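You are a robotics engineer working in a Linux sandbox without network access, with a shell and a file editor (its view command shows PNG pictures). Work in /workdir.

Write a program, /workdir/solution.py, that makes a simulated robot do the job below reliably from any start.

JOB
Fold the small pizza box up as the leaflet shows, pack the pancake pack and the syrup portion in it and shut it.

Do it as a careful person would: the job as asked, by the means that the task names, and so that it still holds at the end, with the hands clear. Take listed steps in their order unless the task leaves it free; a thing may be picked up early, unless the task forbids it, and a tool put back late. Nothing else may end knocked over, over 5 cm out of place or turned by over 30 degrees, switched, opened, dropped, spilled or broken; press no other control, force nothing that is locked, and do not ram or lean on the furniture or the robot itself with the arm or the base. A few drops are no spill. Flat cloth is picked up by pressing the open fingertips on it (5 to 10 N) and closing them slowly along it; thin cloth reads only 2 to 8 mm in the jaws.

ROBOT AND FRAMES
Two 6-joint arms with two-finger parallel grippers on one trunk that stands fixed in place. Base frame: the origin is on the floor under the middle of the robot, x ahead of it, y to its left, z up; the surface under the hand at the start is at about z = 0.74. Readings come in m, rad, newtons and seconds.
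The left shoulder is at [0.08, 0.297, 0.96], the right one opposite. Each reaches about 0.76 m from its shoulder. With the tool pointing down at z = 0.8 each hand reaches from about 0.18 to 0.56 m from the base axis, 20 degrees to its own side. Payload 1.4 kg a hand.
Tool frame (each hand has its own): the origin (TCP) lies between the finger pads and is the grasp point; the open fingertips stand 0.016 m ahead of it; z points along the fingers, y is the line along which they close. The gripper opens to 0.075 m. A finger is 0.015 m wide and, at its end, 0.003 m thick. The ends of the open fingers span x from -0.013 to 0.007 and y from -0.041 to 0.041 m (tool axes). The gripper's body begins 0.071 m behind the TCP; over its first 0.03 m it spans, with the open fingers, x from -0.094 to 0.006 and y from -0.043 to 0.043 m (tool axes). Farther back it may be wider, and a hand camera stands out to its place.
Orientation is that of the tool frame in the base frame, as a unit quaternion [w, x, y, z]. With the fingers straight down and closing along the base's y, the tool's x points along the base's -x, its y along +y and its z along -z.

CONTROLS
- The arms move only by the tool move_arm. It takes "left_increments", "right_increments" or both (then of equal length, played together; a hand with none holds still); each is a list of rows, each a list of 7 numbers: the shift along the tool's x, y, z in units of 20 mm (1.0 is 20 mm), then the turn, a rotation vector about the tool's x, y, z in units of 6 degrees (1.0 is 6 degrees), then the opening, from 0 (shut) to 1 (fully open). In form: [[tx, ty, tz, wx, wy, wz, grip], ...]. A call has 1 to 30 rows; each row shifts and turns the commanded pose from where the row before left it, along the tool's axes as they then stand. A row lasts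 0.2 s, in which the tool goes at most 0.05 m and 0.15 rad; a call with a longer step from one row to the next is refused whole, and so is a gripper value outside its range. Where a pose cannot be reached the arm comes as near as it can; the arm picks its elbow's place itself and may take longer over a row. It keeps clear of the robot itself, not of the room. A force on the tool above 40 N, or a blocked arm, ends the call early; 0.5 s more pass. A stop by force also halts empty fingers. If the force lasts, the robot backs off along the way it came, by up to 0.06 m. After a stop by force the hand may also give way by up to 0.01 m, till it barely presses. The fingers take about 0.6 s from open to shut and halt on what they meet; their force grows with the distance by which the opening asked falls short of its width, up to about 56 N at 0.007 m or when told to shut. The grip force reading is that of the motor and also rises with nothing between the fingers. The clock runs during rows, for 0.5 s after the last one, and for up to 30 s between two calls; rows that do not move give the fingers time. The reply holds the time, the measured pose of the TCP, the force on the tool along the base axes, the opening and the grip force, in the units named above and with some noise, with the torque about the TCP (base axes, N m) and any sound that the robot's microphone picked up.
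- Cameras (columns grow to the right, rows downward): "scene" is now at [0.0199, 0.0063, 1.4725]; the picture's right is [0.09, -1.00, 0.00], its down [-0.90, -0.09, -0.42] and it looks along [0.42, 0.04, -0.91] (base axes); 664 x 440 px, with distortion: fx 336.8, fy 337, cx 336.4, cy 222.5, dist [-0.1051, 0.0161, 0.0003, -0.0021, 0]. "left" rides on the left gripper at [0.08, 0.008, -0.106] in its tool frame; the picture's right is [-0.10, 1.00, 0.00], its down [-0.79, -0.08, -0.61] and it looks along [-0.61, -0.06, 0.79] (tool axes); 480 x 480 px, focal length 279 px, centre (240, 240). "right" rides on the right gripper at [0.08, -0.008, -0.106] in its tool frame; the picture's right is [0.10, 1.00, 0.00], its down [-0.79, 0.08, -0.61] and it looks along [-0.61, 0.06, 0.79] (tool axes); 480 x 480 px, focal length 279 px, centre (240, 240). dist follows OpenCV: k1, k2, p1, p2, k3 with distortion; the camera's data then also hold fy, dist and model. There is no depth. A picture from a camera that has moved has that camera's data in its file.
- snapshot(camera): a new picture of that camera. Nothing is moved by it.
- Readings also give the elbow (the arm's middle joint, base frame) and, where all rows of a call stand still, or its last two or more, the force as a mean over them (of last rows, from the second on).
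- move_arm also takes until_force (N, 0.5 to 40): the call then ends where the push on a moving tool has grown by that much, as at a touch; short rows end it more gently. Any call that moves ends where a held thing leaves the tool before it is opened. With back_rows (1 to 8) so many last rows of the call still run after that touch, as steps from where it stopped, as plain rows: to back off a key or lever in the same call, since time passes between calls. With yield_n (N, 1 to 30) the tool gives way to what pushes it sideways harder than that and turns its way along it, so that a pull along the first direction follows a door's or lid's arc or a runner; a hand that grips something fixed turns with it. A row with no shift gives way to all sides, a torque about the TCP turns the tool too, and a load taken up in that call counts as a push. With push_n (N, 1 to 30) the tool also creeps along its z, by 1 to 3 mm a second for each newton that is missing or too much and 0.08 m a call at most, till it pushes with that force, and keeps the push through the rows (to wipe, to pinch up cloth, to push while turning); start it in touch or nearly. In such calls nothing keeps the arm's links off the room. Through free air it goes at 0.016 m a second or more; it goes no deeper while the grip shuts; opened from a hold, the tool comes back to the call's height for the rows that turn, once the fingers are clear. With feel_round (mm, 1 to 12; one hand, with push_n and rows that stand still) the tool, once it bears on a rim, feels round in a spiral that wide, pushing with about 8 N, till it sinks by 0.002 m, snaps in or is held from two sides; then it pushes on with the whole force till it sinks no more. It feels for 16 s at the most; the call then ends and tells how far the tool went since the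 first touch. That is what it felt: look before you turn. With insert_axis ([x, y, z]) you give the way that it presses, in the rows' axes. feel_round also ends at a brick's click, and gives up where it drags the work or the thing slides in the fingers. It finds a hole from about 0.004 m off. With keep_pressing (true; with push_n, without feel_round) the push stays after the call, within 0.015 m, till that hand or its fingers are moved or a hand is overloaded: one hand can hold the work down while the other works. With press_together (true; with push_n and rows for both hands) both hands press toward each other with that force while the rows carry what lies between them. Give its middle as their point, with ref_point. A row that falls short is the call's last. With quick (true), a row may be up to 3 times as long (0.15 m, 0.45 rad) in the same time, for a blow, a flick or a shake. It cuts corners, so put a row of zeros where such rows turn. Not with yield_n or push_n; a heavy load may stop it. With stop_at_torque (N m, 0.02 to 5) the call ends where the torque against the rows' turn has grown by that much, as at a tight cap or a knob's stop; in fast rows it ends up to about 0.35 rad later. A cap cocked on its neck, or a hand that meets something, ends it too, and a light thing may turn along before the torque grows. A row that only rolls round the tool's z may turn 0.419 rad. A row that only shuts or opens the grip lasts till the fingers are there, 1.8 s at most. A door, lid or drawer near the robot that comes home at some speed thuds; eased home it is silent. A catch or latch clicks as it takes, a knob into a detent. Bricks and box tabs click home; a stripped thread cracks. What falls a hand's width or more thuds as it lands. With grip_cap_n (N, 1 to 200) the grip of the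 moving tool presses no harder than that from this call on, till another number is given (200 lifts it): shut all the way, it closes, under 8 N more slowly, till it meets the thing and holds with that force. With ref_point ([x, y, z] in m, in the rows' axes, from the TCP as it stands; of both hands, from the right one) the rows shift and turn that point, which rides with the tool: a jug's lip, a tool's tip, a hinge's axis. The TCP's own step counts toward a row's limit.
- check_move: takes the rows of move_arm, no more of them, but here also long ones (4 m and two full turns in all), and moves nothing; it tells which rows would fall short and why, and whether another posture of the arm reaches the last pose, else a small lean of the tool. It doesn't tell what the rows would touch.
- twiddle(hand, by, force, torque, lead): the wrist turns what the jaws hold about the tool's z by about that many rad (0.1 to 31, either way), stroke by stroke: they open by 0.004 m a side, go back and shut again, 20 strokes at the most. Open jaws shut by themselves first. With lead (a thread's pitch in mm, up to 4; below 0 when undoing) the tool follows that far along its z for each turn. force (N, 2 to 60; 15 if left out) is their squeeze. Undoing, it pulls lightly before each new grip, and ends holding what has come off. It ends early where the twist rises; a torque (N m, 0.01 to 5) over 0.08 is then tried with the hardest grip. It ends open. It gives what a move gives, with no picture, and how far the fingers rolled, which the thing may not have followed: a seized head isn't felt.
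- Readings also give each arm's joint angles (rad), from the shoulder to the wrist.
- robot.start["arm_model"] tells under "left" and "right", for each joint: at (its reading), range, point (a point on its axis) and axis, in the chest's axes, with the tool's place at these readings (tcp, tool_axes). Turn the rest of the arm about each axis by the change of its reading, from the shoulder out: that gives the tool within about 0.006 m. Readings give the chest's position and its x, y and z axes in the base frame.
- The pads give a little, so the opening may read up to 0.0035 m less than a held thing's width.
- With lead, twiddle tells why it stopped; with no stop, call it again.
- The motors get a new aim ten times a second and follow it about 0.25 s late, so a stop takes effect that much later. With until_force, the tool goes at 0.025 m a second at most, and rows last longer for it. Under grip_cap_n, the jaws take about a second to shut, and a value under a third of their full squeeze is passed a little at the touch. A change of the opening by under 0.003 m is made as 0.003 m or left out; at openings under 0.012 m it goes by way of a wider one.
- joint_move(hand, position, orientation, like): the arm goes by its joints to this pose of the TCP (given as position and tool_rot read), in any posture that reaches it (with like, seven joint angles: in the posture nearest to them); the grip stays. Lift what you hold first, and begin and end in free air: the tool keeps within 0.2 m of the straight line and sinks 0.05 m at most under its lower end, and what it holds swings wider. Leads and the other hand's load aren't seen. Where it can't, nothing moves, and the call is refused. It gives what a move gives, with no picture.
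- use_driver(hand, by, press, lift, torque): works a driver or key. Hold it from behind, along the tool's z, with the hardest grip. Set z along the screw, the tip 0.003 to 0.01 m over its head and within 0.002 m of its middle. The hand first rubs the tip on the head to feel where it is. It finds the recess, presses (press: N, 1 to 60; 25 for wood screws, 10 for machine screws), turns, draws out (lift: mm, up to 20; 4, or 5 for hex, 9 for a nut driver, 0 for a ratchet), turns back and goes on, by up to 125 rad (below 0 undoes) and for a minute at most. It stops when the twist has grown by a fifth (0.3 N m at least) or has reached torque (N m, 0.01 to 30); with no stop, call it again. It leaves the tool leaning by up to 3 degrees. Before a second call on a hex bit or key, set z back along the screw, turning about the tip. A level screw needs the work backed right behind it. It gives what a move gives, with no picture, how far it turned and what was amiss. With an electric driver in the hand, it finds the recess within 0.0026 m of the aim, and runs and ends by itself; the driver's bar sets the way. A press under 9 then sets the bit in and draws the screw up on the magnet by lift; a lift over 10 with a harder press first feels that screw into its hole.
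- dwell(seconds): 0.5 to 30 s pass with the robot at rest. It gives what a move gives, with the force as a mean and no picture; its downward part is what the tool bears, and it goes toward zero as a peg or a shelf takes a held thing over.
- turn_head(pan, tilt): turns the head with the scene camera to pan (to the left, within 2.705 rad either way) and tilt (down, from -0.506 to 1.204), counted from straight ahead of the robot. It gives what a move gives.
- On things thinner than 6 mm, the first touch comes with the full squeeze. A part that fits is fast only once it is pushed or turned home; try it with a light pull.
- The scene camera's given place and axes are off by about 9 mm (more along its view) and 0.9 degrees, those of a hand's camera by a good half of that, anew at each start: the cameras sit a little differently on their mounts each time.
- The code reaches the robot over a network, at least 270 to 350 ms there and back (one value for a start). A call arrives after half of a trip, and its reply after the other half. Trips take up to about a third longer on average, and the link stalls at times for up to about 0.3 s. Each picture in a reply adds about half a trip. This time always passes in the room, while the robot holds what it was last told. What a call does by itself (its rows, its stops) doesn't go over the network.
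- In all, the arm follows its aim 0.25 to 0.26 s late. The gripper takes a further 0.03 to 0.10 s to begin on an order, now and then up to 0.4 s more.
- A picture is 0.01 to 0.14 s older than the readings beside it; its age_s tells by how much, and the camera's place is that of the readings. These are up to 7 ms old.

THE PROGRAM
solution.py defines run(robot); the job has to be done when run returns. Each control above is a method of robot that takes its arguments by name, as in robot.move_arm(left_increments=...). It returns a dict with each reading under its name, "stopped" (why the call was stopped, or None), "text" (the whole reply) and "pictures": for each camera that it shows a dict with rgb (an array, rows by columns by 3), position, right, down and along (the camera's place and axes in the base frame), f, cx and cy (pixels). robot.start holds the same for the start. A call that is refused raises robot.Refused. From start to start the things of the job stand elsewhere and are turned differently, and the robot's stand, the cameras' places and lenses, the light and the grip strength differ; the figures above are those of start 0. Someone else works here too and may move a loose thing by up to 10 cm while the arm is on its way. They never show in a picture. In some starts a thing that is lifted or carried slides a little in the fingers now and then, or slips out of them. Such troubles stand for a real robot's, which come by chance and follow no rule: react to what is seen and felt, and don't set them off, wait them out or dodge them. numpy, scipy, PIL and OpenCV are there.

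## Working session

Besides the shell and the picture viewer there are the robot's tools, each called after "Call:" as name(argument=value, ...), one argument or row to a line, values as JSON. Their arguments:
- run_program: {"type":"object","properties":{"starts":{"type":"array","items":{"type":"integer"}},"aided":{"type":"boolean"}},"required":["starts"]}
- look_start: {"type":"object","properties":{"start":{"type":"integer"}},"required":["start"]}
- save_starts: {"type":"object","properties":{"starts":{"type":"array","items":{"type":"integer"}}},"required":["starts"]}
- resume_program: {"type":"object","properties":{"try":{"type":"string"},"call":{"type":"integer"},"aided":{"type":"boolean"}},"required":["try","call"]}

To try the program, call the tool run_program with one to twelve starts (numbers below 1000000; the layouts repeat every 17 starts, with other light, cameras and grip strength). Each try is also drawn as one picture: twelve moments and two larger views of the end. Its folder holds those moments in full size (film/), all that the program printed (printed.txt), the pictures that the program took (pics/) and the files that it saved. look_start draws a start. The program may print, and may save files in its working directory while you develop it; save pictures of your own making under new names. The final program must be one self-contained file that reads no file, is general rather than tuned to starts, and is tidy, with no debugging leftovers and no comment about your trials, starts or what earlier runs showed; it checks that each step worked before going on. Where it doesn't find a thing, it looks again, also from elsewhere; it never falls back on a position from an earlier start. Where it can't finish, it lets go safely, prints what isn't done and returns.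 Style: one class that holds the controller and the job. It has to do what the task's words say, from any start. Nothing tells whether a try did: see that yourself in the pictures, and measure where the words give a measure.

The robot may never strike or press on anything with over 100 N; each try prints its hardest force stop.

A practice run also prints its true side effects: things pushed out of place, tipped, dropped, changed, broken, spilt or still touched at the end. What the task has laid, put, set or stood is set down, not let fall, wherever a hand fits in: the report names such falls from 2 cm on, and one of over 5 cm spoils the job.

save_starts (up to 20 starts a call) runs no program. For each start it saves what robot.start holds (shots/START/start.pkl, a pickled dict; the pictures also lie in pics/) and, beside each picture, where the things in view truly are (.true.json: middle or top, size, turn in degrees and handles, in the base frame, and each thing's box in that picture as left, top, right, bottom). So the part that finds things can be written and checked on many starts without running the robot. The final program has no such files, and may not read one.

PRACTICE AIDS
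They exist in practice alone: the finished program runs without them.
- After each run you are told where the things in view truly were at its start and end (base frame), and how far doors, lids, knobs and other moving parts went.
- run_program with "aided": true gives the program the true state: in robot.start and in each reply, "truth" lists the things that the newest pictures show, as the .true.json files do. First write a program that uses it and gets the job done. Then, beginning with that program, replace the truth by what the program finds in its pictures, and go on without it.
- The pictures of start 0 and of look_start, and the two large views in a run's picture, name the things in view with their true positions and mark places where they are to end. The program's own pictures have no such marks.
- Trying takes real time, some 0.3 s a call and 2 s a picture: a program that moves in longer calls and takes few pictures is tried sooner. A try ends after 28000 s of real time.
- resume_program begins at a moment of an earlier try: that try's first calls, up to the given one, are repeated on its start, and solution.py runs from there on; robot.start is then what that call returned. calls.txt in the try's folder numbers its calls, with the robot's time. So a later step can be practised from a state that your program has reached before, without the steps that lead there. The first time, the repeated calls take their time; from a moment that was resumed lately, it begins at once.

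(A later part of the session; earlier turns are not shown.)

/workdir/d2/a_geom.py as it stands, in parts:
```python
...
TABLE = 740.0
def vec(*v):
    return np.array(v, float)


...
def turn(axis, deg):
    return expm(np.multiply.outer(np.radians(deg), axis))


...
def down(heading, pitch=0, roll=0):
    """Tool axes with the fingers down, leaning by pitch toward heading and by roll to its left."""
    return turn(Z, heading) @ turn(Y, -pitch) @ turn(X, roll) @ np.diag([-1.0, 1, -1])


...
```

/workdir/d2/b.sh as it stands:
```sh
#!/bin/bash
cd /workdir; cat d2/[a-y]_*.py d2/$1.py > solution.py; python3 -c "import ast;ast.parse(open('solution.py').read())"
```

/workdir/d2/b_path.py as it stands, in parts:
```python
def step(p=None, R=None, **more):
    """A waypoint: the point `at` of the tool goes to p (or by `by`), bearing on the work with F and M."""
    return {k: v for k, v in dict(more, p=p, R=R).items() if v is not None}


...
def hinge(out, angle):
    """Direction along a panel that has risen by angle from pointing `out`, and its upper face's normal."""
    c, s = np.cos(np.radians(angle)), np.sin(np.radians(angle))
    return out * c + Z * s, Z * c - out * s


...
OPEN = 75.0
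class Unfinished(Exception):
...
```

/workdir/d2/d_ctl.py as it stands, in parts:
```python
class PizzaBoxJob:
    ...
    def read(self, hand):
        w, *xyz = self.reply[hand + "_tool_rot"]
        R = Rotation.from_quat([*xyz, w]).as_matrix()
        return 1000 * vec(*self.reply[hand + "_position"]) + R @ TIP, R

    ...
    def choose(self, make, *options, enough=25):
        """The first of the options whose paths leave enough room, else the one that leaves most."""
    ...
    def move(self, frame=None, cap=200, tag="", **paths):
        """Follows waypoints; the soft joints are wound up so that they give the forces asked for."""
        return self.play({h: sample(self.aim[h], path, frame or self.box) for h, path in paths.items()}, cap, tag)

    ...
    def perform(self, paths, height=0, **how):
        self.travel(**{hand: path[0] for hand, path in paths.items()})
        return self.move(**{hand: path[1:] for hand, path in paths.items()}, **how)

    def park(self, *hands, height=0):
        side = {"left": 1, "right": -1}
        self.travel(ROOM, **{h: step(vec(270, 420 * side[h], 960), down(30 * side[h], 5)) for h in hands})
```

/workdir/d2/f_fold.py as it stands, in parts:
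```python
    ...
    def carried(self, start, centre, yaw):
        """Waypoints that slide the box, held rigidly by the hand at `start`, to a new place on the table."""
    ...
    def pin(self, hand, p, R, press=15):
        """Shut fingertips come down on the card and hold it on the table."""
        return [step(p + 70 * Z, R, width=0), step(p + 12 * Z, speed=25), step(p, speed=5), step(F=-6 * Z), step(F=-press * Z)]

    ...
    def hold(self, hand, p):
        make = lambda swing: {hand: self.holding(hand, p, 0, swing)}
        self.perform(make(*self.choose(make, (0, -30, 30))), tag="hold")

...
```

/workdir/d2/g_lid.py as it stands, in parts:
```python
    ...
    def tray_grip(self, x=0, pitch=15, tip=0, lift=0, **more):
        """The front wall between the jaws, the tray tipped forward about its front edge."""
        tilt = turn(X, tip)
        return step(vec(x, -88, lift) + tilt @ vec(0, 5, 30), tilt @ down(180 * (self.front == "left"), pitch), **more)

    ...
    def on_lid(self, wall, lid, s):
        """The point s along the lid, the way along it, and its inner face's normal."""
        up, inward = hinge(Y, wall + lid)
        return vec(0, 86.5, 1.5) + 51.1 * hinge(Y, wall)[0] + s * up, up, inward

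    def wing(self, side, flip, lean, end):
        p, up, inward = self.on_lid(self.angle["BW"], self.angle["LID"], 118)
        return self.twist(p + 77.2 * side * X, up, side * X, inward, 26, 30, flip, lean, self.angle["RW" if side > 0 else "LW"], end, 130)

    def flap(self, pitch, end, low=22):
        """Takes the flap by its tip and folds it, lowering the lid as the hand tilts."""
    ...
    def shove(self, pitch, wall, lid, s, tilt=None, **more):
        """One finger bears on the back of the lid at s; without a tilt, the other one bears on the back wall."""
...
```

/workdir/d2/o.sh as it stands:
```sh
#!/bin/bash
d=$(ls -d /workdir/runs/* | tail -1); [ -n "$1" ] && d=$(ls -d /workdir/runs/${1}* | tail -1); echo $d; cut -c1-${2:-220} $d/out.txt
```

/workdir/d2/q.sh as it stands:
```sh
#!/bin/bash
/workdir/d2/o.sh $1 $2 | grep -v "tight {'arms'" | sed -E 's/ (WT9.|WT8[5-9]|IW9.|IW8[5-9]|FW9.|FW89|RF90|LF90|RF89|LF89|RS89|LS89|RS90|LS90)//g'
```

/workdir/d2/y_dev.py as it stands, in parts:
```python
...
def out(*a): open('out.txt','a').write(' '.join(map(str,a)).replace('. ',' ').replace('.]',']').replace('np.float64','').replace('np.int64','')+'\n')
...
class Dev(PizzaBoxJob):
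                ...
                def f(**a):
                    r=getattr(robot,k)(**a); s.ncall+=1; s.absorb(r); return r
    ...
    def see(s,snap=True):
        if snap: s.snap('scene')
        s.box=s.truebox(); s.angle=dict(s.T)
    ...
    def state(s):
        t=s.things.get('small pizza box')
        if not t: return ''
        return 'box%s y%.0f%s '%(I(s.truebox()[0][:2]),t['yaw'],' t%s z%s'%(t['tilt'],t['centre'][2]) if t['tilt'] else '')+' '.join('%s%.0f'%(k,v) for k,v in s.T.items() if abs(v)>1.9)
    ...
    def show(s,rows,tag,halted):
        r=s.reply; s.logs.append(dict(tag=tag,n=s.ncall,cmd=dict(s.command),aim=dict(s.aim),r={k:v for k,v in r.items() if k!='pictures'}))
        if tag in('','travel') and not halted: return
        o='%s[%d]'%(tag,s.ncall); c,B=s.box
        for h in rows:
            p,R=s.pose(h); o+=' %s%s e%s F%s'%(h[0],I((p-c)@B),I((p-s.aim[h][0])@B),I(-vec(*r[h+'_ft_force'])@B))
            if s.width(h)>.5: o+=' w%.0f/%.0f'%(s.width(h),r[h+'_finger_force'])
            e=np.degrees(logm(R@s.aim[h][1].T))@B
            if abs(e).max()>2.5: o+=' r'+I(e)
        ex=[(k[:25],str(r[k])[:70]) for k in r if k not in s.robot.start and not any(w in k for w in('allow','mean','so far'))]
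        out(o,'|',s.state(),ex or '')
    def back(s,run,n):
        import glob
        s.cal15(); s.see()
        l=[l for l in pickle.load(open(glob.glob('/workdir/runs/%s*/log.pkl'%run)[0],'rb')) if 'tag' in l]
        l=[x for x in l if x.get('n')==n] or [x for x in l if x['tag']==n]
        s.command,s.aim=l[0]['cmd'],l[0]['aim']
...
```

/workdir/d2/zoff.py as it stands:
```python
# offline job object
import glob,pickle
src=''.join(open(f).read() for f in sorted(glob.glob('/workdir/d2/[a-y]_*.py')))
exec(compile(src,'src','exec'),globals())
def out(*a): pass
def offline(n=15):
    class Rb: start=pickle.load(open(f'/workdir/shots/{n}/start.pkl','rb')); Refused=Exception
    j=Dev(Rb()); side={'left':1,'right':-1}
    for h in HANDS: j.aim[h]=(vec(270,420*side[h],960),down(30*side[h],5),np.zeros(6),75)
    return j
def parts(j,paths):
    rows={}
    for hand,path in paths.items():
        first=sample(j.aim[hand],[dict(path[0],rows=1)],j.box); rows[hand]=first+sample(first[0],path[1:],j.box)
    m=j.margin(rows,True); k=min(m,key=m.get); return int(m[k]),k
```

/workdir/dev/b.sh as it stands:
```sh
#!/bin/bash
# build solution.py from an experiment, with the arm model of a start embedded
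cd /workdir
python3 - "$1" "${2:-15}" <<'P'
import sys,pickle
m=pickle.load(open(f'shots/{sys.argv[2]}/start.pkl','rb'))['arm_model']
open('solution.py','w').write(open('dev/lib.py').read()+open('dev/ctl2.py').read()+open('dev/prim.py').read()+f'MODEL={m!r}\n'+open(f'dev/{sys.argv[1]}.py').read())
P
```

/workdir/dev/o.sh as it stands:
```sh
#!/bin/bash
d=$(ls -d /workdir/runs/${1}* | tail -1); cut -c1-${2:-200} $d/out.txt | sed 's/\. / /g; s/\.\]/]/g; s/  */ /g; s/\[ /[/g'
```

```bash
cd /workdir; python3 - <<'E'
s=open('/workdir/d2/y_dev.py').read()
s=s.replace("        out(o,'|',s.state(),ex or '')\n","        out(o,'|',s.state(),ex or '')\n        if halted and s.strict: raise Unfinished('halted')\n    strict=True\n")
open('/workdir/d2/y_dev.py','w').write(s)
E
cat > d2/e14.py <<'E'
def carry(j,c,yaw):
    j.move(tag='carry',cap=20,left=j.carried(j.tray_grip(),c,yaw)); j.see(False)
def push(j,P,stops):
    first=j.shove(P,j.angle['BW'],j.angle['LID'],145,18)
    j.perform({'right':[dict(first,p=first['p']+vec(0,30,-22)),dict(first,speed=10)]},tag='touch')
    for a in stops:
        j.move(tag='shove',right=[j.shove(P,*a,speed=15,F=1.5*hinge(Y,a[0]+a[1])[1])]); j.see()
def experiment(j):
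    j.back('064',10); P=20
    push(j,P,((55,14,130,30),(75,18,105,42),(88,24,85,50),(90,32,75,55)))
    j.move(tag='ease',right=[j.shove(P,*a,speed=20) for a in ((75,18,105,42),(50,14,130,30),(28,8,145,18))]); j.park('right'); j.see(); out(j.state())
    carry(j,(415,110),152); j.see()
    for side in (1,-1):
        take,fold,leave=j.wing(side,*j.choose(lambda *o:{'right':sum(j.wing(side,*o),[])},(1,-1),(20,10,0),(138,120),enough=22))
        j.perform({'right':take}); j.move(tag='fold',right=fold); j.move(right=leave); j.see()
    j.park('right')
    carry(j,(420,60),190); j.see()
    take,fold,leave=j.flap(*j.choose(lambda *o:{'right':sum(j.flap(*o),[])},(35,45),(115,105),(j.angle['BW']+j.angle['LID'],)))
    j.perform({'right':take}); j.move(tag='fold',right=fold); j.move(tag='leave',right=leave); j.see()
    j.park('right'); j.see(); out(j.state())
    push(j,P,((55,18,130,30),(75,20,105,42),(85,24,75,42)))
    j.move(left=[step(width=40,rows=3),step(by=40*Z),step(by=vec(0,-60,20))])
    j.perform({'left':j.pin('left',vec(0,-84,56),turn(X,35)@down(180,10),12)[1:]},tag='hold'); j.see(False)
    for lid in (25,32,38,44,52,60):
        j.move(tag='V%d'%lid,right=[j.shove(P,90,lid,50,speed=8,F=2.5*hinge(Y,90+lid)[1]-1*Y),step(F=2.5*hinge(Y,90+lid)[1]-1*Y,rows=1)]); j.see()
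E
d2/b.sh e14
```

```text
(no output)
```

Call:
resume_program(
  try="064_start15",
  call=252,
  aided=true,
)

```text
start 15: the program ran to its end; ended at 845 s after 52 calls; force stops 0; side effects: pancake box lid is still touched; pancake box flap is still touched; pancake box right back ear is still touched; picture: runs/066_start15/film.png
truly, at the start (base frame, m): small pizza box middle [0.366, 0.077, 0.741], turned -177.0 degrees; pancake pack middle [0.451, 0.386, 0.751], turned 76.0 degrees; small pizza box inside top [0.366, 0.075, 0.743], turned -177.0 degrees; syrup portion middle [0.339, -0.407, 0.749], turned 131.0 degrees; small pizza box lid flap middle [0.384, -0.244, 0.741], turned to 0.0 degrees (shut 90.0, open 0.0); small pizza box right lid wing middle [0.282, -0.151, 0.741], turned to 0.0 degrees (shut 90.0, open 0.0); small pizza box inner wall middle [0.356, 0.246, 0.741], turned to -0.0 degrees (shut 90.0, open 0.0); small pizza box wall top middle [0.358, 0.218, 0.741], turned to -0.0 degrees (shut 90.0, open 0.0); small pizza box lid middle [0.378, -0.142, 0.741], turned to 0.0 degrees (shut 90.0, open 0.0); small pizza box right front ear middle [0.252, 0.183, 0.741], turned to -0.0 degrees (shut 90.0, open 0.0); small pizza box front wall middle [0.359, 0.189, 0.741], turned to -0.0 degrees (shut 90.0, open 0.0); small pizza box left lid wing middle [0.475, -0.14, 0.741], turned to 0.0 degrees (shut 90.0, open 0.0)
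truly, at the end (base frame, m): small pizza box middle [0.384, 0.241, 0.742], turned -165.0 degrees; pancake pack middle [0.439, 0.41, 0.751], turned 66.0 degrees; small pizza box inside top [0.384, 0.239, 0.743], turned -165.0 degrees; small pizza box back wall middle [0.406, 0.155, 0.767], turned to 85.9 degrees (shut 90.0, open 0.0); small pizza box lid middle [0.416, 0.12, 0.866], turned to -20.6 degrees (shut 90.0, open 0.0); small pizza box right side middle [0.305, 0.22, 0.767], turned to 89.3 degrees (shut 90.0, open 0.0); small pizza box left back ear middle [0.457, 0.173, 0.767], turned to 89.3 degrees (shut 90.0, open 0.0); small pizza box right lid wing middle [0.331, 0.114, 0.877], turned to 72.0 degrees (shut 90.0, open 0.0); small pizza box left side middle [0.463, 0.261, 0.767], turned to 89.1 degrees (shut 90.0, open 0.0); small pizza box left lid wing middle [0.492, 0.156, 0.877], turned to 72.9 degrees (shut 90.0, open 0.0); small pizza box inner wall middle [0.364, 0.318, 0.768], turned to 91.2 degrees (shut 90.0, open 0.0); small pizza box wall top middle [0.363, 0.321, 0.793], turned to 88.0 degrees (shut 90.0, open 0.0); small pizza box right front ear middle [0.312, 0.308, 0.768], turned to 89.6 degrees (shut 90.0, open 0.0); small pizza box front wall middle [0.362, 0.325, 0.768], turned to 89.4 degrees (shut 90.0, open 0.0); small pizza box lid flap middle [0.425, 0.085, 0.961], turned to 20.3 degrees (shut 90.0, open 0.0); leaflet middle [0.764, 0.061, 0.873], turned -78.0 degrees
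truly, parts that move: small pizza box lid flap turns from 90 (shut) to 0 (open) degrees: 0 at the start, -17.1 to 114 on the way, 20.3 at the end; small pizza box right lid wing turns from 90 (shut) to 0 (open) degrees: 0 at the start, 0 to 136.2 on the way, 72 at the end; small pizza box inner wall turns from 90 (shut) to 0 (open) degrees: -0 at the start, -0 to 91.3 on the way, 91.2 at the end; small pizza box wall top turns from 90 (shut) to 0 (open) degrees: -0 at the start, -0 to 89.4 on the way, 88 at the end; small pizza box lid turns from 90 (shut) to 0 (open) degrees: 0 at the start, -20.6 to 30.4 on the way, -20.6 at the end; small pizza box right front ear turns from 90 (shut) to 0 (open) degrees: -0 at the start, -0 to 89.7 on the way, 89.6 at the end; small pizza box front wall turns from 90 (shut) to 0 (open) degrees: -0 at the start, -0 to 90.1 on the way, 89.4 at the end; small pizza box left lid wing turns from 90 (shut) to 0 (open) degrees: 0 at the start, 0 to 137.3 on the way, 72.9 at the end
```

```bash
cd /workdir; d2/q.sh
```

```text
/workdir/runs/066_start15
touch[3] r[2 239 123] e[2 -1 -1] F[-1 0 1] | box[394 83] y-176 RB84 LB84 BW34 LID8 
shove[4] r[2 161 166] e[2 -4 3] F[1 -1 0] | box[394 83] y-176 RB87 LB84 BW58 LID11 
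shove[6] r[1 93 160] e[1 -4 4] F[-1 -2 0] | box[394 83] y-176 RB89 LB84 BW78 LID15 
shove[8] r[2 56 135] e[2 -3 2] F[-2 -2 -1] | box[394 83] y-176 RB90 LB84 BW90 LID21 
shove[10] r[0 45 125] e[0 -4 7] F[0 -1 -2] | box[394 83] y-176 RB90 LB90 BW90 LID30 
ease[12] r[1 250 107] e[1 -1 -1] F[-2 1 0] | box[394 83] y-176 RB90 LB85 BW39 LID11 
box[394 83] y-176 RB85 LB85 BW39 LID11
carry[15] l[-65 -95 29] e[2 1 -1] F[-3 2 -2] w9/24 | box[413 109] y152 RB85 LB85 BW38 LID10 
  # choose ((25.541627607392), (-1, 10, 138))
fold[20] r[57 190 135] e[-1 -1 1] F[-1 1 0] w2/59 | box[411 109] y151 RB85 LB85 BW39 LID10 RW136 
  # choose ((72.59778553587626), (1, 20, 138))
fold[25] r[-57 195 132] e[1 1 1] F[0 -1 -1] w2/58 | box[413 109] y152 RB84 LB84 BW34 LID14 RW72 LW137 
carry[29] l[20 -28 30] e[-1 -2 0] F[-1 1 -3] w9/24 | box[422 62] y-170 RB84 LB84 BW35 LID10 RW72 LW73 
  # choose ((46.92790432616812), (45, 115, 44.400000000000006))
fold[33] r[-2 221 154] e[-2 -3 1] F[0 0 0] w2/58 | box[423 61] y-169 RB84 LB84 BW32 LID13 RW72 LW73 FL114 
leave[34] r[0 238 192] e[0 2 -2] F[0 0 1] w30/0 | box[423 61] y-170 RB83 LB83 BW32 LID10 RW72 LW73 FL60 
box[423 61] y-170 RB83 LB83 BW29 LID10 RW72 LW73 FL60
touch[39] r[1 245 113] e[1 -1 -3] F[0 -1 0] | box[422 61] y-170 RB83 LB83 BW29 LID10 RW72 LW73 FL60 
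shove[40] r[3 152 169] e[3 -5 2] F[0 -1 1] | box[422 61] y-170 RB87 LB83 BW59 LID13 RW72 LW73 FL60 
shove[42] r[2 90 155] e[2 -4 -1] F[0 -1 0] | box[422 61] y-170 RB89 LB83 BW78 LID17 RW72 LW73 FL59 
shove[44] r[2 67 126] e[2 -2 1] F[1 -1 0] | box[422 61] y-170 RB89 LB90 BW88 LID18 RW72 LW73 FL59 
hold[48] l[24 -101 33] e[24 -17 -23] F[0 0 1] w40/0 r[-3 -5 0] | box[407 151] y-172 RB89 LB87 BW52 LID13 RW72 LW73 FL59 
V25[49] r[5 75 66] e[5 -3 -3] F[1 -1 1] w63/0 | box[399 217] y-173 RB89 LB87 BW59 LID12 RW72 LW73 FL54 
V32[51] r[-1 91 51] e[-1 15 -17] F[1 -6 1] w63/0 | box[384 241] y-165 RB89 LB89 BW86 LID-21 RW72 LW73 FL20 
UNFINISHED there is no room for the next move
```

```bash
cd /workdir; cat > d2/e16.py <<'E'
def push(j,P,stops):
    first=j.shove(P,j.angle['BW'],j.angle['LID'],145,18)
    j.perform({'right':[dict(first,p=first['p']+vec(0,30,-22)),dict(first,speed=10)]},tag='touch')
    for a in stops:
        j.move(tag='shove',right=[j.shove(P,*a,speed=15,F=1.5*hinge(Y,a[0]+a[1])[1])]); j.see()
def experiment(j):
    j.back('066',35); P=20
    j.move(left=[step(width=40,rows=3),step(by=60*Z)])
    j.perform({'left':j.pin('left',vec(0,-84,56),turn(X,35)@down(180,10),14)},tag='hold'); j.see(False)
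    push(j,P,((55,18,130,30),(75,20,105,42),(85,24,75,42)))
    for lid in (25,32,38,44,52,60):
        j.move(tag='V%d'%lid,right=[j.shove(P,90,lid,50,speed=8,F=2.5*hinge(Y,90+lid)[1]-1*Y),step(F=2.5*hinge(Y,90+lid)[1]-1*Y,rows=1)]); j.see()
E
d2/b.sh e16
```

```text
(no output)
```

Call:
resume_program(
  try="066_start15",
  call=288,
  aided=true,
)

```text
start 15: the program crashed; ended at 819 s after 1 calls; force stops 0; side effects: pancake box front is still touched; pancake box inner is still touched; picture: runs/067_start15/film.png
truly, at the start (base frame, m): small pizza box middle [0.366, 0.077, 0.741], turned -177.0 degrees; pancake pack middle [0.451, 0.386, 0.751], turned 76.0 degrees; small pizza box inside top [0.366, 0.075, 0.743], turned -177.0 degrees; syrup portion middle [0.339, -0.407, 0.749], turned 131.0 degrees; small pizza box lid flap middle [0.384, -0.244, 0.741], turned to 0.0 degrees (shut 90.0, open 0.0); small pizza box right lid wing middle [0.282, -0.151, 0.741], turned to 0.0 degrees (shut 90.0, open 0.0); small pizza box inner wall middle [0.356, 0.246, 0.741], turned to -0.0 degrees (shut 90.0, open 0.0); small pizza box wall top middle [0.358, 0.218, 0.741], turned to -0.0 degrees (shut 90.0, open 0.0); small pizza box lid middle [0.378, -0.142, 0.741], turned to 0.0 degrees (shut 90.0, open 0.0); small pizza box right front ear middle [0.252, 0.183, 0.741], turned to -0.0 degrees (shut 90.0, open 0.0); small pizza box front wall middle [0.359, 0.189, 0.741], turned to -0.0 degrees (shut 90.0, open 0.0); small pizza box left lid wing middle [0.475, -0.14, 0.741], turned to 0.0 degrees (shut 90.0, open 0.0)
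truly, at the end (base frame, m): small pizza box middle [0.423, 0.061, 0.741], turned -170.0 degrees; pancake pack middle [0.451, 0.386, 0.751], turned 76.0 degrees; small pizza box inside top [0.423, 0.059, 0.743], turned -170.0 degrees; syrup portion middle [0.339, -0.407, 0.749], turned 131.0 degrees; small pizza box wall top middle [0.407, 0.143, 0.793], turned to 89.2 degrees (shut 90.0, open 0.0); small pizza box inner wall middle [0.408, 0.14, 0.767], turned to 91.3 degrees (shut 90.0, open 0.0); small pizza box front wall middle [0.407, 0.146, 0.767], turned to 89.5 degrees (shut 90.0, open 0.0); small pizza box right front ear middle [0.356, 0.133, 0.767], turned to 89.6 degrees (shut 90.0, open 0.0); small pizza box right side middle [0.342, 0.046, 0.767], turned to 89.1 degrees (shut 90.0, open 0.0); small pizza box left side middle [0.503, 0.076, 0.767], turned to 89.1 degrees (shut 90.0, open 0.0); small pizza box right back ear middle [0.386, -0.034, 0.767], turned to 83.4 degrees (shut 90.0, open 0.0); small pizza box left back ear middle [0.491, -0.014, 0.767], turned to 83.4 degrees (shut 90.0, open 0.0); small pizza box back wall middle [0.442, -0.046, 0.754], turned to 29.4 degrees (shut 90.0, open 0.0); small pizza box lid middle [0.458, -0.13, 0.818], turned to 9.5 degrees (shut 90.0, open 0.0); small pizza box right lid wing middle [0.375, -0.136, 0.835], turned to 72.1 degrees (shut 90.0, open 0.0); small pizza box left lid wing middle [0.538, -0.106, 0.835], turned to 73.0 degrees (shut 90.0, open 0.0)
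truly, parts that move: small pizza box lid flap turns from 90 (shut) to 0 (open) degrees: 0 at the start, 0 to 114 on the way, 59.6 at the end; small pizza box right lid wing turns from 90 (shut) to 0 (open) degrees: 0 at the start, 0 to 136.2 on the way, 72.1 at the end; small pizza box inner wall turns from 90 (shut) to 0 (open) degrees: -0 at the start, -0 to 91.3 on the way, 91.3 at the end; small pizza box wall top turns from 90 (shut) to 0 (open) degrees: -0 at the start, -0 to 89.3 on the way, 89.2 at the end; small pizza box lid turns from 90 (shut) to 0 (open) degrees: 0 at the start, 0 to 30.4 on the way, 9.5 at the end; small pizza box right front ear turns from 90 (shut) to 0 (open) degrees: -0 at the start, -0 to 89.6 on the way, 89.6 at the end; small pizza box front wall turns from 90 (shut) to 0 (open) degrees: -0 at the start, -0 to 89.6 on the way, 89.5 at the end; small pizza box left lid wing turns from 90 (shut) to 0 (open) degrees: 0 at the start, 0 to 137.3 on the way, 73 at the end
Traceback (most recent call last):
  File "solution.py", line 690, in run
    try: experiment(j)
         ~~~~~~~~~~^^^
  File "solution.py", line 699, in experiment
    j.back('066',35); P=20
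    ~~~~~~^^^^^^^^^^
  File "solution.py", line 686, in back
    s.command,s.aim=l[0]['cmd'],l[0]['aim']
                    ~^^^
IndexError: list index out of range
```

```bash
cd /workdir; d2/q.sh
```

```text
/workdir/runs/067_start15cut: /workdir/runs/067_start15/out.txt: No such file or directory
```

```bash
cd /workdir; python3 - <<'E'
s=open('/workdir/d2/y_dev.py').read()
s=s.replace("l=[x for x in l if x.get('n')==n] or [x for x in l if x['tag']==n]","l=[x for x in l if x['tag']==n] if isinstance(n,str) else [x for x in l if x['n']<=n][::-1]")
open('/workdir/d2/y_dev.py','w').write(s)
E
sed -i "s/j.back('066',35)/j.back('066',36)/" d2/e16.py; d2/b.sh e16; sed -n '284,291p' runs/066_start15/calls.txt | cut -c1-100
```

```text
284 804.8 s move_arm
285 809.2 s move_arm
286 813.9 s move_arm
287 814.3 s snapshot
288 817.8 s move_arm
289 818.2 s snapshot
290 822.2 s move_arm
291 823.9 s move_arm
```

Call:
resume_program(
  try="066_start15",
  call=288,
  aided=true,
)

```text
start 15: the program ran to its end; ended at 851 s after 24 calls; force stops 0; side effects: pancake box front is still touched; pancake box roll is still touched; pancake box lid is still touched; picture: runs/068_start15/film.png
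truly, at the start (base frame, m): small pizza box middle [0.366, 0.077, 0.741], turned -177.0 degrees; pancake pack middle [0.451, 0.386, 0.751], turned 76.0 degrees; small pizza box inside top [0.366, 0.075, 0.743], turned -177.0 degrees; syrup portion middle [0.339, -0.407, 0.749], turned 131.0 degrees; small pizza box lid flap middle [0.384, -0.244, 0.741], turned to 0.0 degrees (shut 90.0, open 0.0); small pizza box right lid wing middle [0.282, -0.151, 0.741], turned to 0.0 degrees (shut 90.0, open 0.0); small pizza box inner wall middle [0.356, 0.246, 0.741], turned to -0.0 degrees (shut 90.0, open 0.0); small pizza box wall top middle [0.358, 0.218, 0.741], turned to -0.0 degrees (shut 90.0, open 0.0); small pizza box lid middle [0.378, -0.142, 0.741], turned to 0.0 degrees (shut 90.0, open 0.0); small pizza box right front ear middle [0.252, 0.183, 0.741], turned to -0.0 degrees (shut 90.0, open 0.0); small pizza box front wall middle [0.359, 0.189, 0.741], turned to -0.0 degrees (shut 90.0, open 0.0); small pizza box left lid wing middle [0.475, -0.14, 0.741], turned to 0.0 degrees (shut 90.0, open 0.0)
truly, at the end (base frame, m): small pizza box middle [0.425, 0.064, 0.741], turned -168.0 degrees; pancake pack middle [0.451, 0.386, 0.751], turned 76.0 degrees; small pizza box inside top [0.425, 0.063, 0.743], turned -168.0 degrees; syrup portion middle [0.339, -0.407, 0.749], turned 131.0 degrees; small pizza box wall top middle [0.407, 0.145, 0.793], turned to 88.0 degrees (shut 90.0, open 0.0); small pizza box front wall middle [0.406, 0.149, 0.767], turned to 90.3 degrees (shut 90.0, open 0.0); small pizza box inner wall middle [0.408, 0.142, 0.767], turned to 91.2 degrees (shut 90.0, open 0.0); small pizza box back wall middle [0.443, -0.02, 0.767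], turned to 90.6 degrees (shut 90.0, open 0.0); small pizza box lid middle [0.431, 0.032, 0.854], turned to 40.4 degrees (shut 90.0, open 0.0); small pizza box right front ear middle [0.356, 0.134, 0.767], turned to 90.6 degrees (shut 90.0, open 0.0); small pizza box right back ear middle [0.39, -0.028, 0.767], turned to 90.1 degrees (shut 90.0, open 0.0); small pizza box left back ear middle [0.494, -0.006, 0.767], turned to 90.1 degrees (shut 90.0, open 0.0); small pizza box right lid wing middle [0.346, 0.031, 0.844], turned to 70.4 degrees (shut 90.0, open 0.0); small pizza box lid flap middle [0.416, 0.105, 0.912], turned to 59.2 degrees (shut 90.0, open 0.0); small pizza box right side middle [0.345, 0.047, 0.767], turned to 89.1 degrees (shut 90.0, open 0.0); small pizza box left side middle [0.505, 0.082, 0.767], turned to 89.1 degrees (shut 90.0, open 0.0)
truly, parts that move: small pizza box lid flap turns from 90 (shut) to 0 (open) degrees: 0 at the start, 0 to 59.6 on the way, 59.2 at the end; small pizza box right lid wing turns from 90 (shut) to 0 (open) degrees: 0 at the start, 0 to 72.1 on the way, 70.4 at the end; small pizza box inner wall turns from 90 (shut) to 0 (open) degrees: -0 at the start, -0 to 91.3 on the way, 91.2 at the end; small pizza box wall top turns from 90 (shut) to 0 (open) degrees: -0 at the start, -0 to 89.2 on the way, 88 at the end; small pizza box lid turns from 90 (shut) to 0 (open) degrees: 0 at the start, 0 to 40.4 on the way, 40.4 at the end; small pizza box right front ear turns from 90 (shut) to 0 (open) degrees: -0 at the start, -0 to 90.6 on the way, 90.6 at the end; small pizza box front wall turns from 90 (shut) to 0 (open) degrees: -0 at the start, -0 to 90.3 on the way, 90.3 at the end; small pizza box left lid wing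 turns from 90 (shut) to 0 (open) degrees: 0 at the start, 0 to 73 on the way, 72.9 at the end
```

```bash
cd /workdir; d2/q.sh
```

```text
/workdir/runs/068_start15
hold[4] l[2 -88 52] e[2 -4 -4] F[0 -1 -12] | box[423 61] y-170 RB83 LB83 BW29 LID10 RW72 LW73 
touch[6] r[1 247 111] e[1 2 -4] F[1 -1 2] | box[422 61] y-170 RB83 LB83 BW29 LID10 RW72 LW73 FL60 
shove[7] r[3 152 167] e[3 -5 1] F[0 0 1] | box[422 61] y-170 RB87 LB83 BW59 LID13 RW72 LW73 FL60 
shove[9] r[2 88 155] e[2 -5 -1] F[0 -1 -1] | box[422 61] y-170 RB89 LB83 BW78 LID17 RW72 LW73 FL59 
shove[11] r[2 67 126] e[2 -3 2] F[2 0 0] | box[422 61] y-170 RB89 LB90 BW88 LID18 RW72 LW73 FL59 
V25[13] r[0 75 71] e[0 -3 2] F[1 -2 0] w63/0 | box[422 61] y-170 RB89 LB90 BW90 LID23 RW72 LW73 FL59 
V32[15] r[1 73 69] e[1 -2 1] F[0 -2 -2] w63/0 | box[422 61] y-170 RB89 LB90 BW90 LID30 RW72 LW73 FL59 
V38[17] r[1 71 67] e[1 -3 0] F[1 -2 -1] w63/0 | box[422 61] y-170 RB89 LB90 BW90 LID36 RW72 LW73 FL59 
V44[19] r[1 69 66] e[1 -2 1] F[0 -2 -2] w63/1 | box[422 61] y-170 RB89 LB90 BW90 LID40 RW72 LW73 FL59 
V52[21] r[1 71 68] e[1 2 6] F[-1 -6 -3] w60/0 | box[422 61] y-170 RB89 LB90 BW90 LID40 RW72 LW73 FL59 
V60[23] r[-4 71 71] e[-4 4 11] F[-1 -8 -5] w60/0 | box[425 64] y-168 RF91 RB89 LB90 BW91 LID40 RW71 LW73 FL59 
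```

```bash
cd /workdir; for f in $(grep -l "^press" runs/*/out.txt); do echo $f; grep -E "^(press|ease|box)" $f | sed -E 's/ e\[[^]]*\]//; s/box\[[^]]*\] y-?[0-9]+//' | cut -c1-130; done | tail -40
```

```text
 LS76 RS72
runs/033_start15/out.txt
 LS77 RS74
press[11] r[64 2 14] F[-1 -3 -18] w51/0 |  LS77 RS93 
press[12] r[55 -1 13] F[-1 0 -16] w32/0 |  LS77 RS122 
press[13] r[58 -1 11] F[0 1 -15] w19/4 |  LS77 RB-2 RS136 RF-2 
ease[15] r[79 1 69] F[1 1 2] w75/0 |  LS77 RS77 
 LS77 RS77
press[19] r[-61 5 14] F[0 0 -18] w49/0 |  LS100 RS76 
press[20] r[-54 7 12] F[-1 0 -17] w31/1 |  LS132 RS76 
press[21] r[-60 7 10] F[2 0 -14] w19/4 r[1 3 0] |  LB-4 LS136 LF-4 RS76 
ease[23] r[-78 2 70] F[2 3 1] w75/0 |  LS80 RS76 
 LS80 RS76
runs/034_start15/out.txt
 LS77 RS74
press[11] r[52 1 16] F[-1 -1 -18] w56/0 |  LS77 RS104 
press[12] r[46 -1 14] F[-1 -2 -18] w38/0 |  LS77 RS132 
press[13] r[54 2 10] F[0 2 -19] w29/4 r[0 -4 -1] |  LS77 RB-5 RS137 RF-5 
ease[15] r[67 1 66] F[0 0 0] w75/0 |  LS77 RS78 
 LS77 RS78
press[19] r[-51 8 16] F[-1 -1 -21] w55/0 |  LS108 RS78 
press[20] r[-47 10 13] F[-2 -1 -17] w36/4 r[3 2 -1] |  LS136 LF-3 RS78 
press[21] r[-55 8 9] F[0 -1 -18] w29/4 r[2 4 -1] |  LS137 LF-6 RS78 
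ease[23] r[-67 2 64] F[0 0 2] w75/0 |  LS80 RS78 
 LS80 RS78
runs/035_start15/out.txt
 LS80 RS78
press[6] r[46 -2 14] F[-1 0 -19] w39/0 |  LS80 RS129 
ease[8] r[68 0 64] F[-1 -1 1] w75/0 |  LS80 RS78 
press[11] r[45 -1 14] F[-2 -1 -18] w37/0 |  LS80 RS131 
ease[16] r[66 0 67] F[0 0 0] w75/0 |  LS80 RS78 
press[19] r[-45 9 13] F[0 -1 -20] w39/1 |  LS135 RS78 
ease[20] r[-67 1 64] F[0 0 0] w75/0 |  LS80 RS78 
press[23] r[-45 9 13] F[0 -1 -20] w39/1 |  LS136 LB-3 LF-3 RS78 
ease[24] r[-67 1 65] F[1 1 0] w75/0 |  LS80 RS78 
press[27] r[-44 8 13] F[1 1 -21] w39/1 |  LS135 RS78 
ease[28] r[-66 2 65] F[-2 -4 0] w75/0 |  LS80 RS78 
press[31] r[-45 10 13] F[-1 0 -20] w38/1 |  LS136 LB-3 LF-3 RS78 
ease[32] r[-66 2 66] F[-2 -1 1] w75/0 |  LS80 RS78 
 LS80 RS78
```

```bash
cd /workdir; cat >> d2/g_lid.py <<'E'

    @property
    def near(self):
        """The side of the box, +1 or -1, that faces the robot."""
        return 1 if self.front == "left" else -1

    def cradle(self, wall, lid, s, tilt, roll=0, width=OPEN, **more):
        """One finger bears on the back of the lid; rolled and narrowed, the other one pushes the far wing in."""
        p, _, inward = self.on_lid(wall, lid, s)
        R = turn(X, tilt - 90) @ down(-90, 0, self.near * roll)
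        return step(p - 4 * inward - self.near * 25 * X, R, width=width, at=np.sign(R[0, 1]) * self.near * Y * width / 2, **more)

    def nudge(self, lid, x, swing, lean, **more):
        """Shut fingertips at the near wing, x from the box's middle."""
        p, _, inward = self.on_lid(90, lid, 120)
        return step(p + 24 * inward + self.near * x * X, turn(X, swing) @ down(90 + 90 * self.near, lean), width=0, **more)

    def lip(self, lid, flap, pitch, gap=0, **more):
        """One finger holds the lid down near its front while the other one pushes the flap in."""
        top, _, inward = self.on_lid(90, lid, 128)
        along, behind = hinge(Y, 90 + lid + flap)
        top, (_, dy, dz) = top - 2 * inward, self.on_lid(90, lid, 163.1)[0] + 24 * along - (2 + gap) * behind - top + 2 * inward
        R = turn(X, np.degrees(np.arctan2(-dz, -dy))) @ down(90 + 90 * self.near, pitch)
        return step(top, R, width=np.hypot(dy, dz), at=np.sign(R[1, 1]) * Y * np.hypot(dy, dz) / 2, **more)
E
cat > tmp/f5.py <<'E'
exec(open('/workdir/d2/zoff.py').read()); j=offline(); import time
k=lambda a:'%d%s'%(a[0],'A' if a[1]=='arms' else a[1][1][0])
P=lambda **h:k(parts(j,{a:[b,b] for a,b in h.items()}))
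s=j.cradle(90,35,140,60,30,57); print(s['R'].round(2), s['p']+s['R']@(-2*s['at']))
for c in ((415,110),(400,60),(450,60),(370,100)):
 for yaw in (130,145,160,175):
  j.box=(vec(*c,TABLE),turn(Z,yaw)); hold=step(vec(0,-84,55),turn(X,35)@down(180,10))
  print(c,yaw,'s1',*[P(right=j.cradle(*a),left=hold) for a in ((29,10,148,18),(75,18,142,40),(90,32,140,55))],
   's2',*[P(right=j.cradle(90,l,138,t,30,57),left=j.nudge(l,74,0,50)) for l,t in ((32,45),(32,57),(60,60),(60,75))],
   's3',P(right=j.cradle(90,62,100,65),left=j.lip(62,60,15,10)),*[P(left=j.lip(l,108,15),right=step(vec(0,91,38),turn(X,-25)@down(180,15))) for l in (70,80)])
E
python3 tmp/f5.py
```

```text
[[-0.  1.  0.]
 [ 1.  0. -0.]
 [-0.  0. -1.]] [-74.  -5. 145.]
(415, 110) 130 s1 -30j -30j -30j s2 76j 76j 59r -113r s3 -57A 38j 38j
(415, 110) 145 s1 4j 50j 50j s2 51p 36r -81r -245r s3 -60A 59p 59p
(415, 110) 160 s1 48t 103j 103j s2 -13r -124r -220r -362r s3 -50A 76p 76p
(415, 110) 175 s1 43j 105t 26r s2 -200r -278r -347r -458r s3 -52A 100t 100t
(400, 60) 130 s1 -40j 1j 1j s2 74j 74j 68j -6r s3 -63A 39p 39p
(400, 60) 145 s1 -1j 70j 70j s2 37p 37p 24r -134r s3 -59A 44p 44p
(400, 60) 160 s1 48t 105t 105t s2 17p -26r -111r -245r s3 -50A 61p 61p
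(400, 60) 175 s1 42j 105t 93j s2 -106r -174r -233r -336r s3 -54A 89p 89p
(450, 60) 130 s1 -130r -130r -130r s2 100j 100j 31r -139r s3 -58A 45j 5r
(450, 60) 145 s1 23r 23r 23r s2 83p -2r -109r -264r s3 -55A 87j 81j
(450, 60) 160 s1 48t 97j 97j s2 -64r -161r -244r -373r s3 -50A 100t 100t
(450, 60) 175 s1 42j 105t 13r s2 -244r -306r -362r -458r s3 -52A 100t 100t
(370, 100) 130 s1 -38j 32j 32j s2 46p 46p 48j 14r s3 -61A 9p 9p
(370, 100) 145 s1 -21j 79j 79j s2 15p 15p 16p -118r s3 -64A 14p 14p
(370, 100) 160 s1 47j 105t 105t s2 8p 3r -92r -237r s3 -50A 31p 31p
(370, 100) 175 s1 42j 95p 95p s2 -68r -150r -220r -336r s3 -51A 59p 59p
```

```bash
cd /workdir; python3 - <<'E'
s=open('/workdir/d2/g_lid.py').read()
s=s[:s.index('    def cradle(')]+'''    def cradle(self, side, wall, lid, s, lean, roll, flip, rolled=1, gap=0, **more):
        """One finger bears on the back of the lid at s while the other one pushes a wing in."""
        p, up, inward = self.on_lid(wall, lid, s)
        width, tilt = 28 / np.sin(np.radians(roll)), turn(up, -side * roll * rolled)
        p = p - 4 * inward + side * X * (74 - width * np.cos(np.radians(roll)))
        across = tilt @ X * side
        fingers = tilt @ inward * np.cos(np.radians(lean)) - up * np.sin(np.radians(lean))
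        width = min(OPEN, width + gap)
        return step(p, np.c_[np.cross(flip * across, fingers), flip * across, fingers], width=width, at=-flip * Y * width / 2, **more)

    def lip(self, lid, flap, pitch, lean=30, gap=0, **more):
        """Shut fingertips on the outer face of the flap."""
        along, behind = hinge(Y, 90 + lid + flap)
        p = self.on_lid(90, lid, 163.1)[0] + 24 * along - (4 + gap) * behind
        return step(p, turn(X, lean) @ down(90 + 90 * self.near, pitch), width=0, **more)
'''
open('/workdir/d2/g_lid.py','w').write(s)
E
cat > tmp/f5.py <<'E'
exec(open('/workdir/d2/zoff.py').read()); j=offline(); import time
k=lambda a:'%d%s'%(a[0],'A' if a[1]=='arms' else a[1][1][0])
for side in (1,-1):
    s=j.cradle(side,90,35,130,20,30,1); print(s['p'],s['p']+s['R']@(-2*s['at']),s['R'][:,2]*100,np.linalg.det(s['R']))
def best(f,*opts):
    b=max(((parts(j,f(*o)),o) for o in itertools.product(*opts)),key=lambda t:t[0][0]); return k(b[0])+str(b[1]).replace(' ',''),b[1]
for c in ((415,110),(400,60),(430,50),(370,80)):
 for yaw in (135,145,155):
  j.box=(vec(*c,TABLE),turn(Z,yaw)); hold=lambda p:[step(vec(0,-84,55),turn(X,35)@down(180,p))]*2
  r2,(ln,ro,fl)=best(lambda ln,ro,fl:{'right':[j.cradle(-1,90,l,125,ln-d,ro,fl) for l,d in ((32,0),(60,20))]},(10,25,40),(24,32),(1,-1))
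  l2,o=best(lambda a,b,f:{'left':[j.cradle(1,90,l,125,a-d,b,f) for l,d in ((32,0),(60,20))],'right':[j.cradle(-1,90,l,125,ln-d,ro,fl) for l,d in ((32,0),(60,20))]},(35,50,65),(35,50,62),(1,-1))
  s1,_=best(lambda p,r:{'left':hold(p),'right':[j.cradle(-1,*a,ro,fl,r,30) for a in ((29,10,148,70),(75,18,140,40),(90,32,125,ln))]},(10,25),(-0.6,0,0.5))
  s3,_=best(lambda p,x:{'left':[j.cradle(1,90,60,125,o[0]-20,*o[1:])]*2,'right':[dict(s,p=s['p']+x*X) for s in [j.shove(p,90,60,50)]*2]},(0,-15,15),(0,-40))
  s4,_=best(lambda p,q:{'left':[j.lip(66,60,p),j.lip(78,108,p)],'right':[j.shove(q,90,l,50) for l in (66,78)]},(10,25),(0,15))
  print(c,yaw,'s1',s1,'R',r2,'L',l2,'s3',s3,'s4',s4)
E
python3 tmp/f5.py
```

```text
[ 26.  15. 161.] [ 74.  -8. 145.] [-47. -47. -75.] 1.0000000000000004
[-26.  15. 161.] [-74.  -8. 145.] [ 47. -47. -75.] 1.0000000000000004
(415, 110) 135 s1 -16j(10,0.5) R 116t(10,24,-1) L 76A(50,62,1) s3 82p(0,-40) s4 74j(25,0)
(415, 110) 145 s1 6j(10,0.5) R 116t(10,24,-1) L 71A(50,50,1) s3 85p(0,-40) s4 84p(25,0)
(415, 110) 155 s1 47j(10,0.5) R 38r(10,24,-1) L 38r(35,35,1) s3 77t(-15,-40) s4 98p(25,0)
(400, 60) 135 s1 -31j(10,0.5) R 116t(10,24,-1) L 71A(50,50,1) s3 79p(0,-40) s4 61p(25,0)
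(400, 60) 145 s1 0j(10,0.5) R 116t(10,24,-1) L 71A(50,50,1) s3 73p(0,-40) s4 70p(25,0)
(400, 60) 155 s1 51j(10,0.5) R 109j(10,24,-1) L 67A(65,50,1) s3 91p(0,-40) s4 83p(10,0)
(430, 50) 135 s1 -20j(25,0.5) R 116t(10,24,-1) L 82A(35,50,1) s3 84p(0,-40) s4 81j(25,0)
(430, 50) 145 s1 17j(10,0.5) R 116t(10,24,-1) L 76A(50,62,1) s3 77p(0,0) s4 98p(25,0)
(430, 50) 155 s1 54j(10,0.5) R 76r(10,24,-1) L 71j(35,35,-1) s3 67A(-15,-40) s4 103t(25,0)
(370, 80) 135 s1 -34j(10,0.5) R 116t(10,24,-1) L 67A(65,50,1) s3 72p(-15,-40) s4 35p(10,0)
(370, 80) 145 s1 -17j(10,0.5) R 116t(10,24,-1) L 67A(65,50,1) s3 77t(-15,-40) s4 43p(10,0)
(370, 80) 155 s1 27j(10,0.5) R 114j(10,24,-1) L 67A(65,50,1) s3 72p(0,-40) s4 56p(10,0)
```

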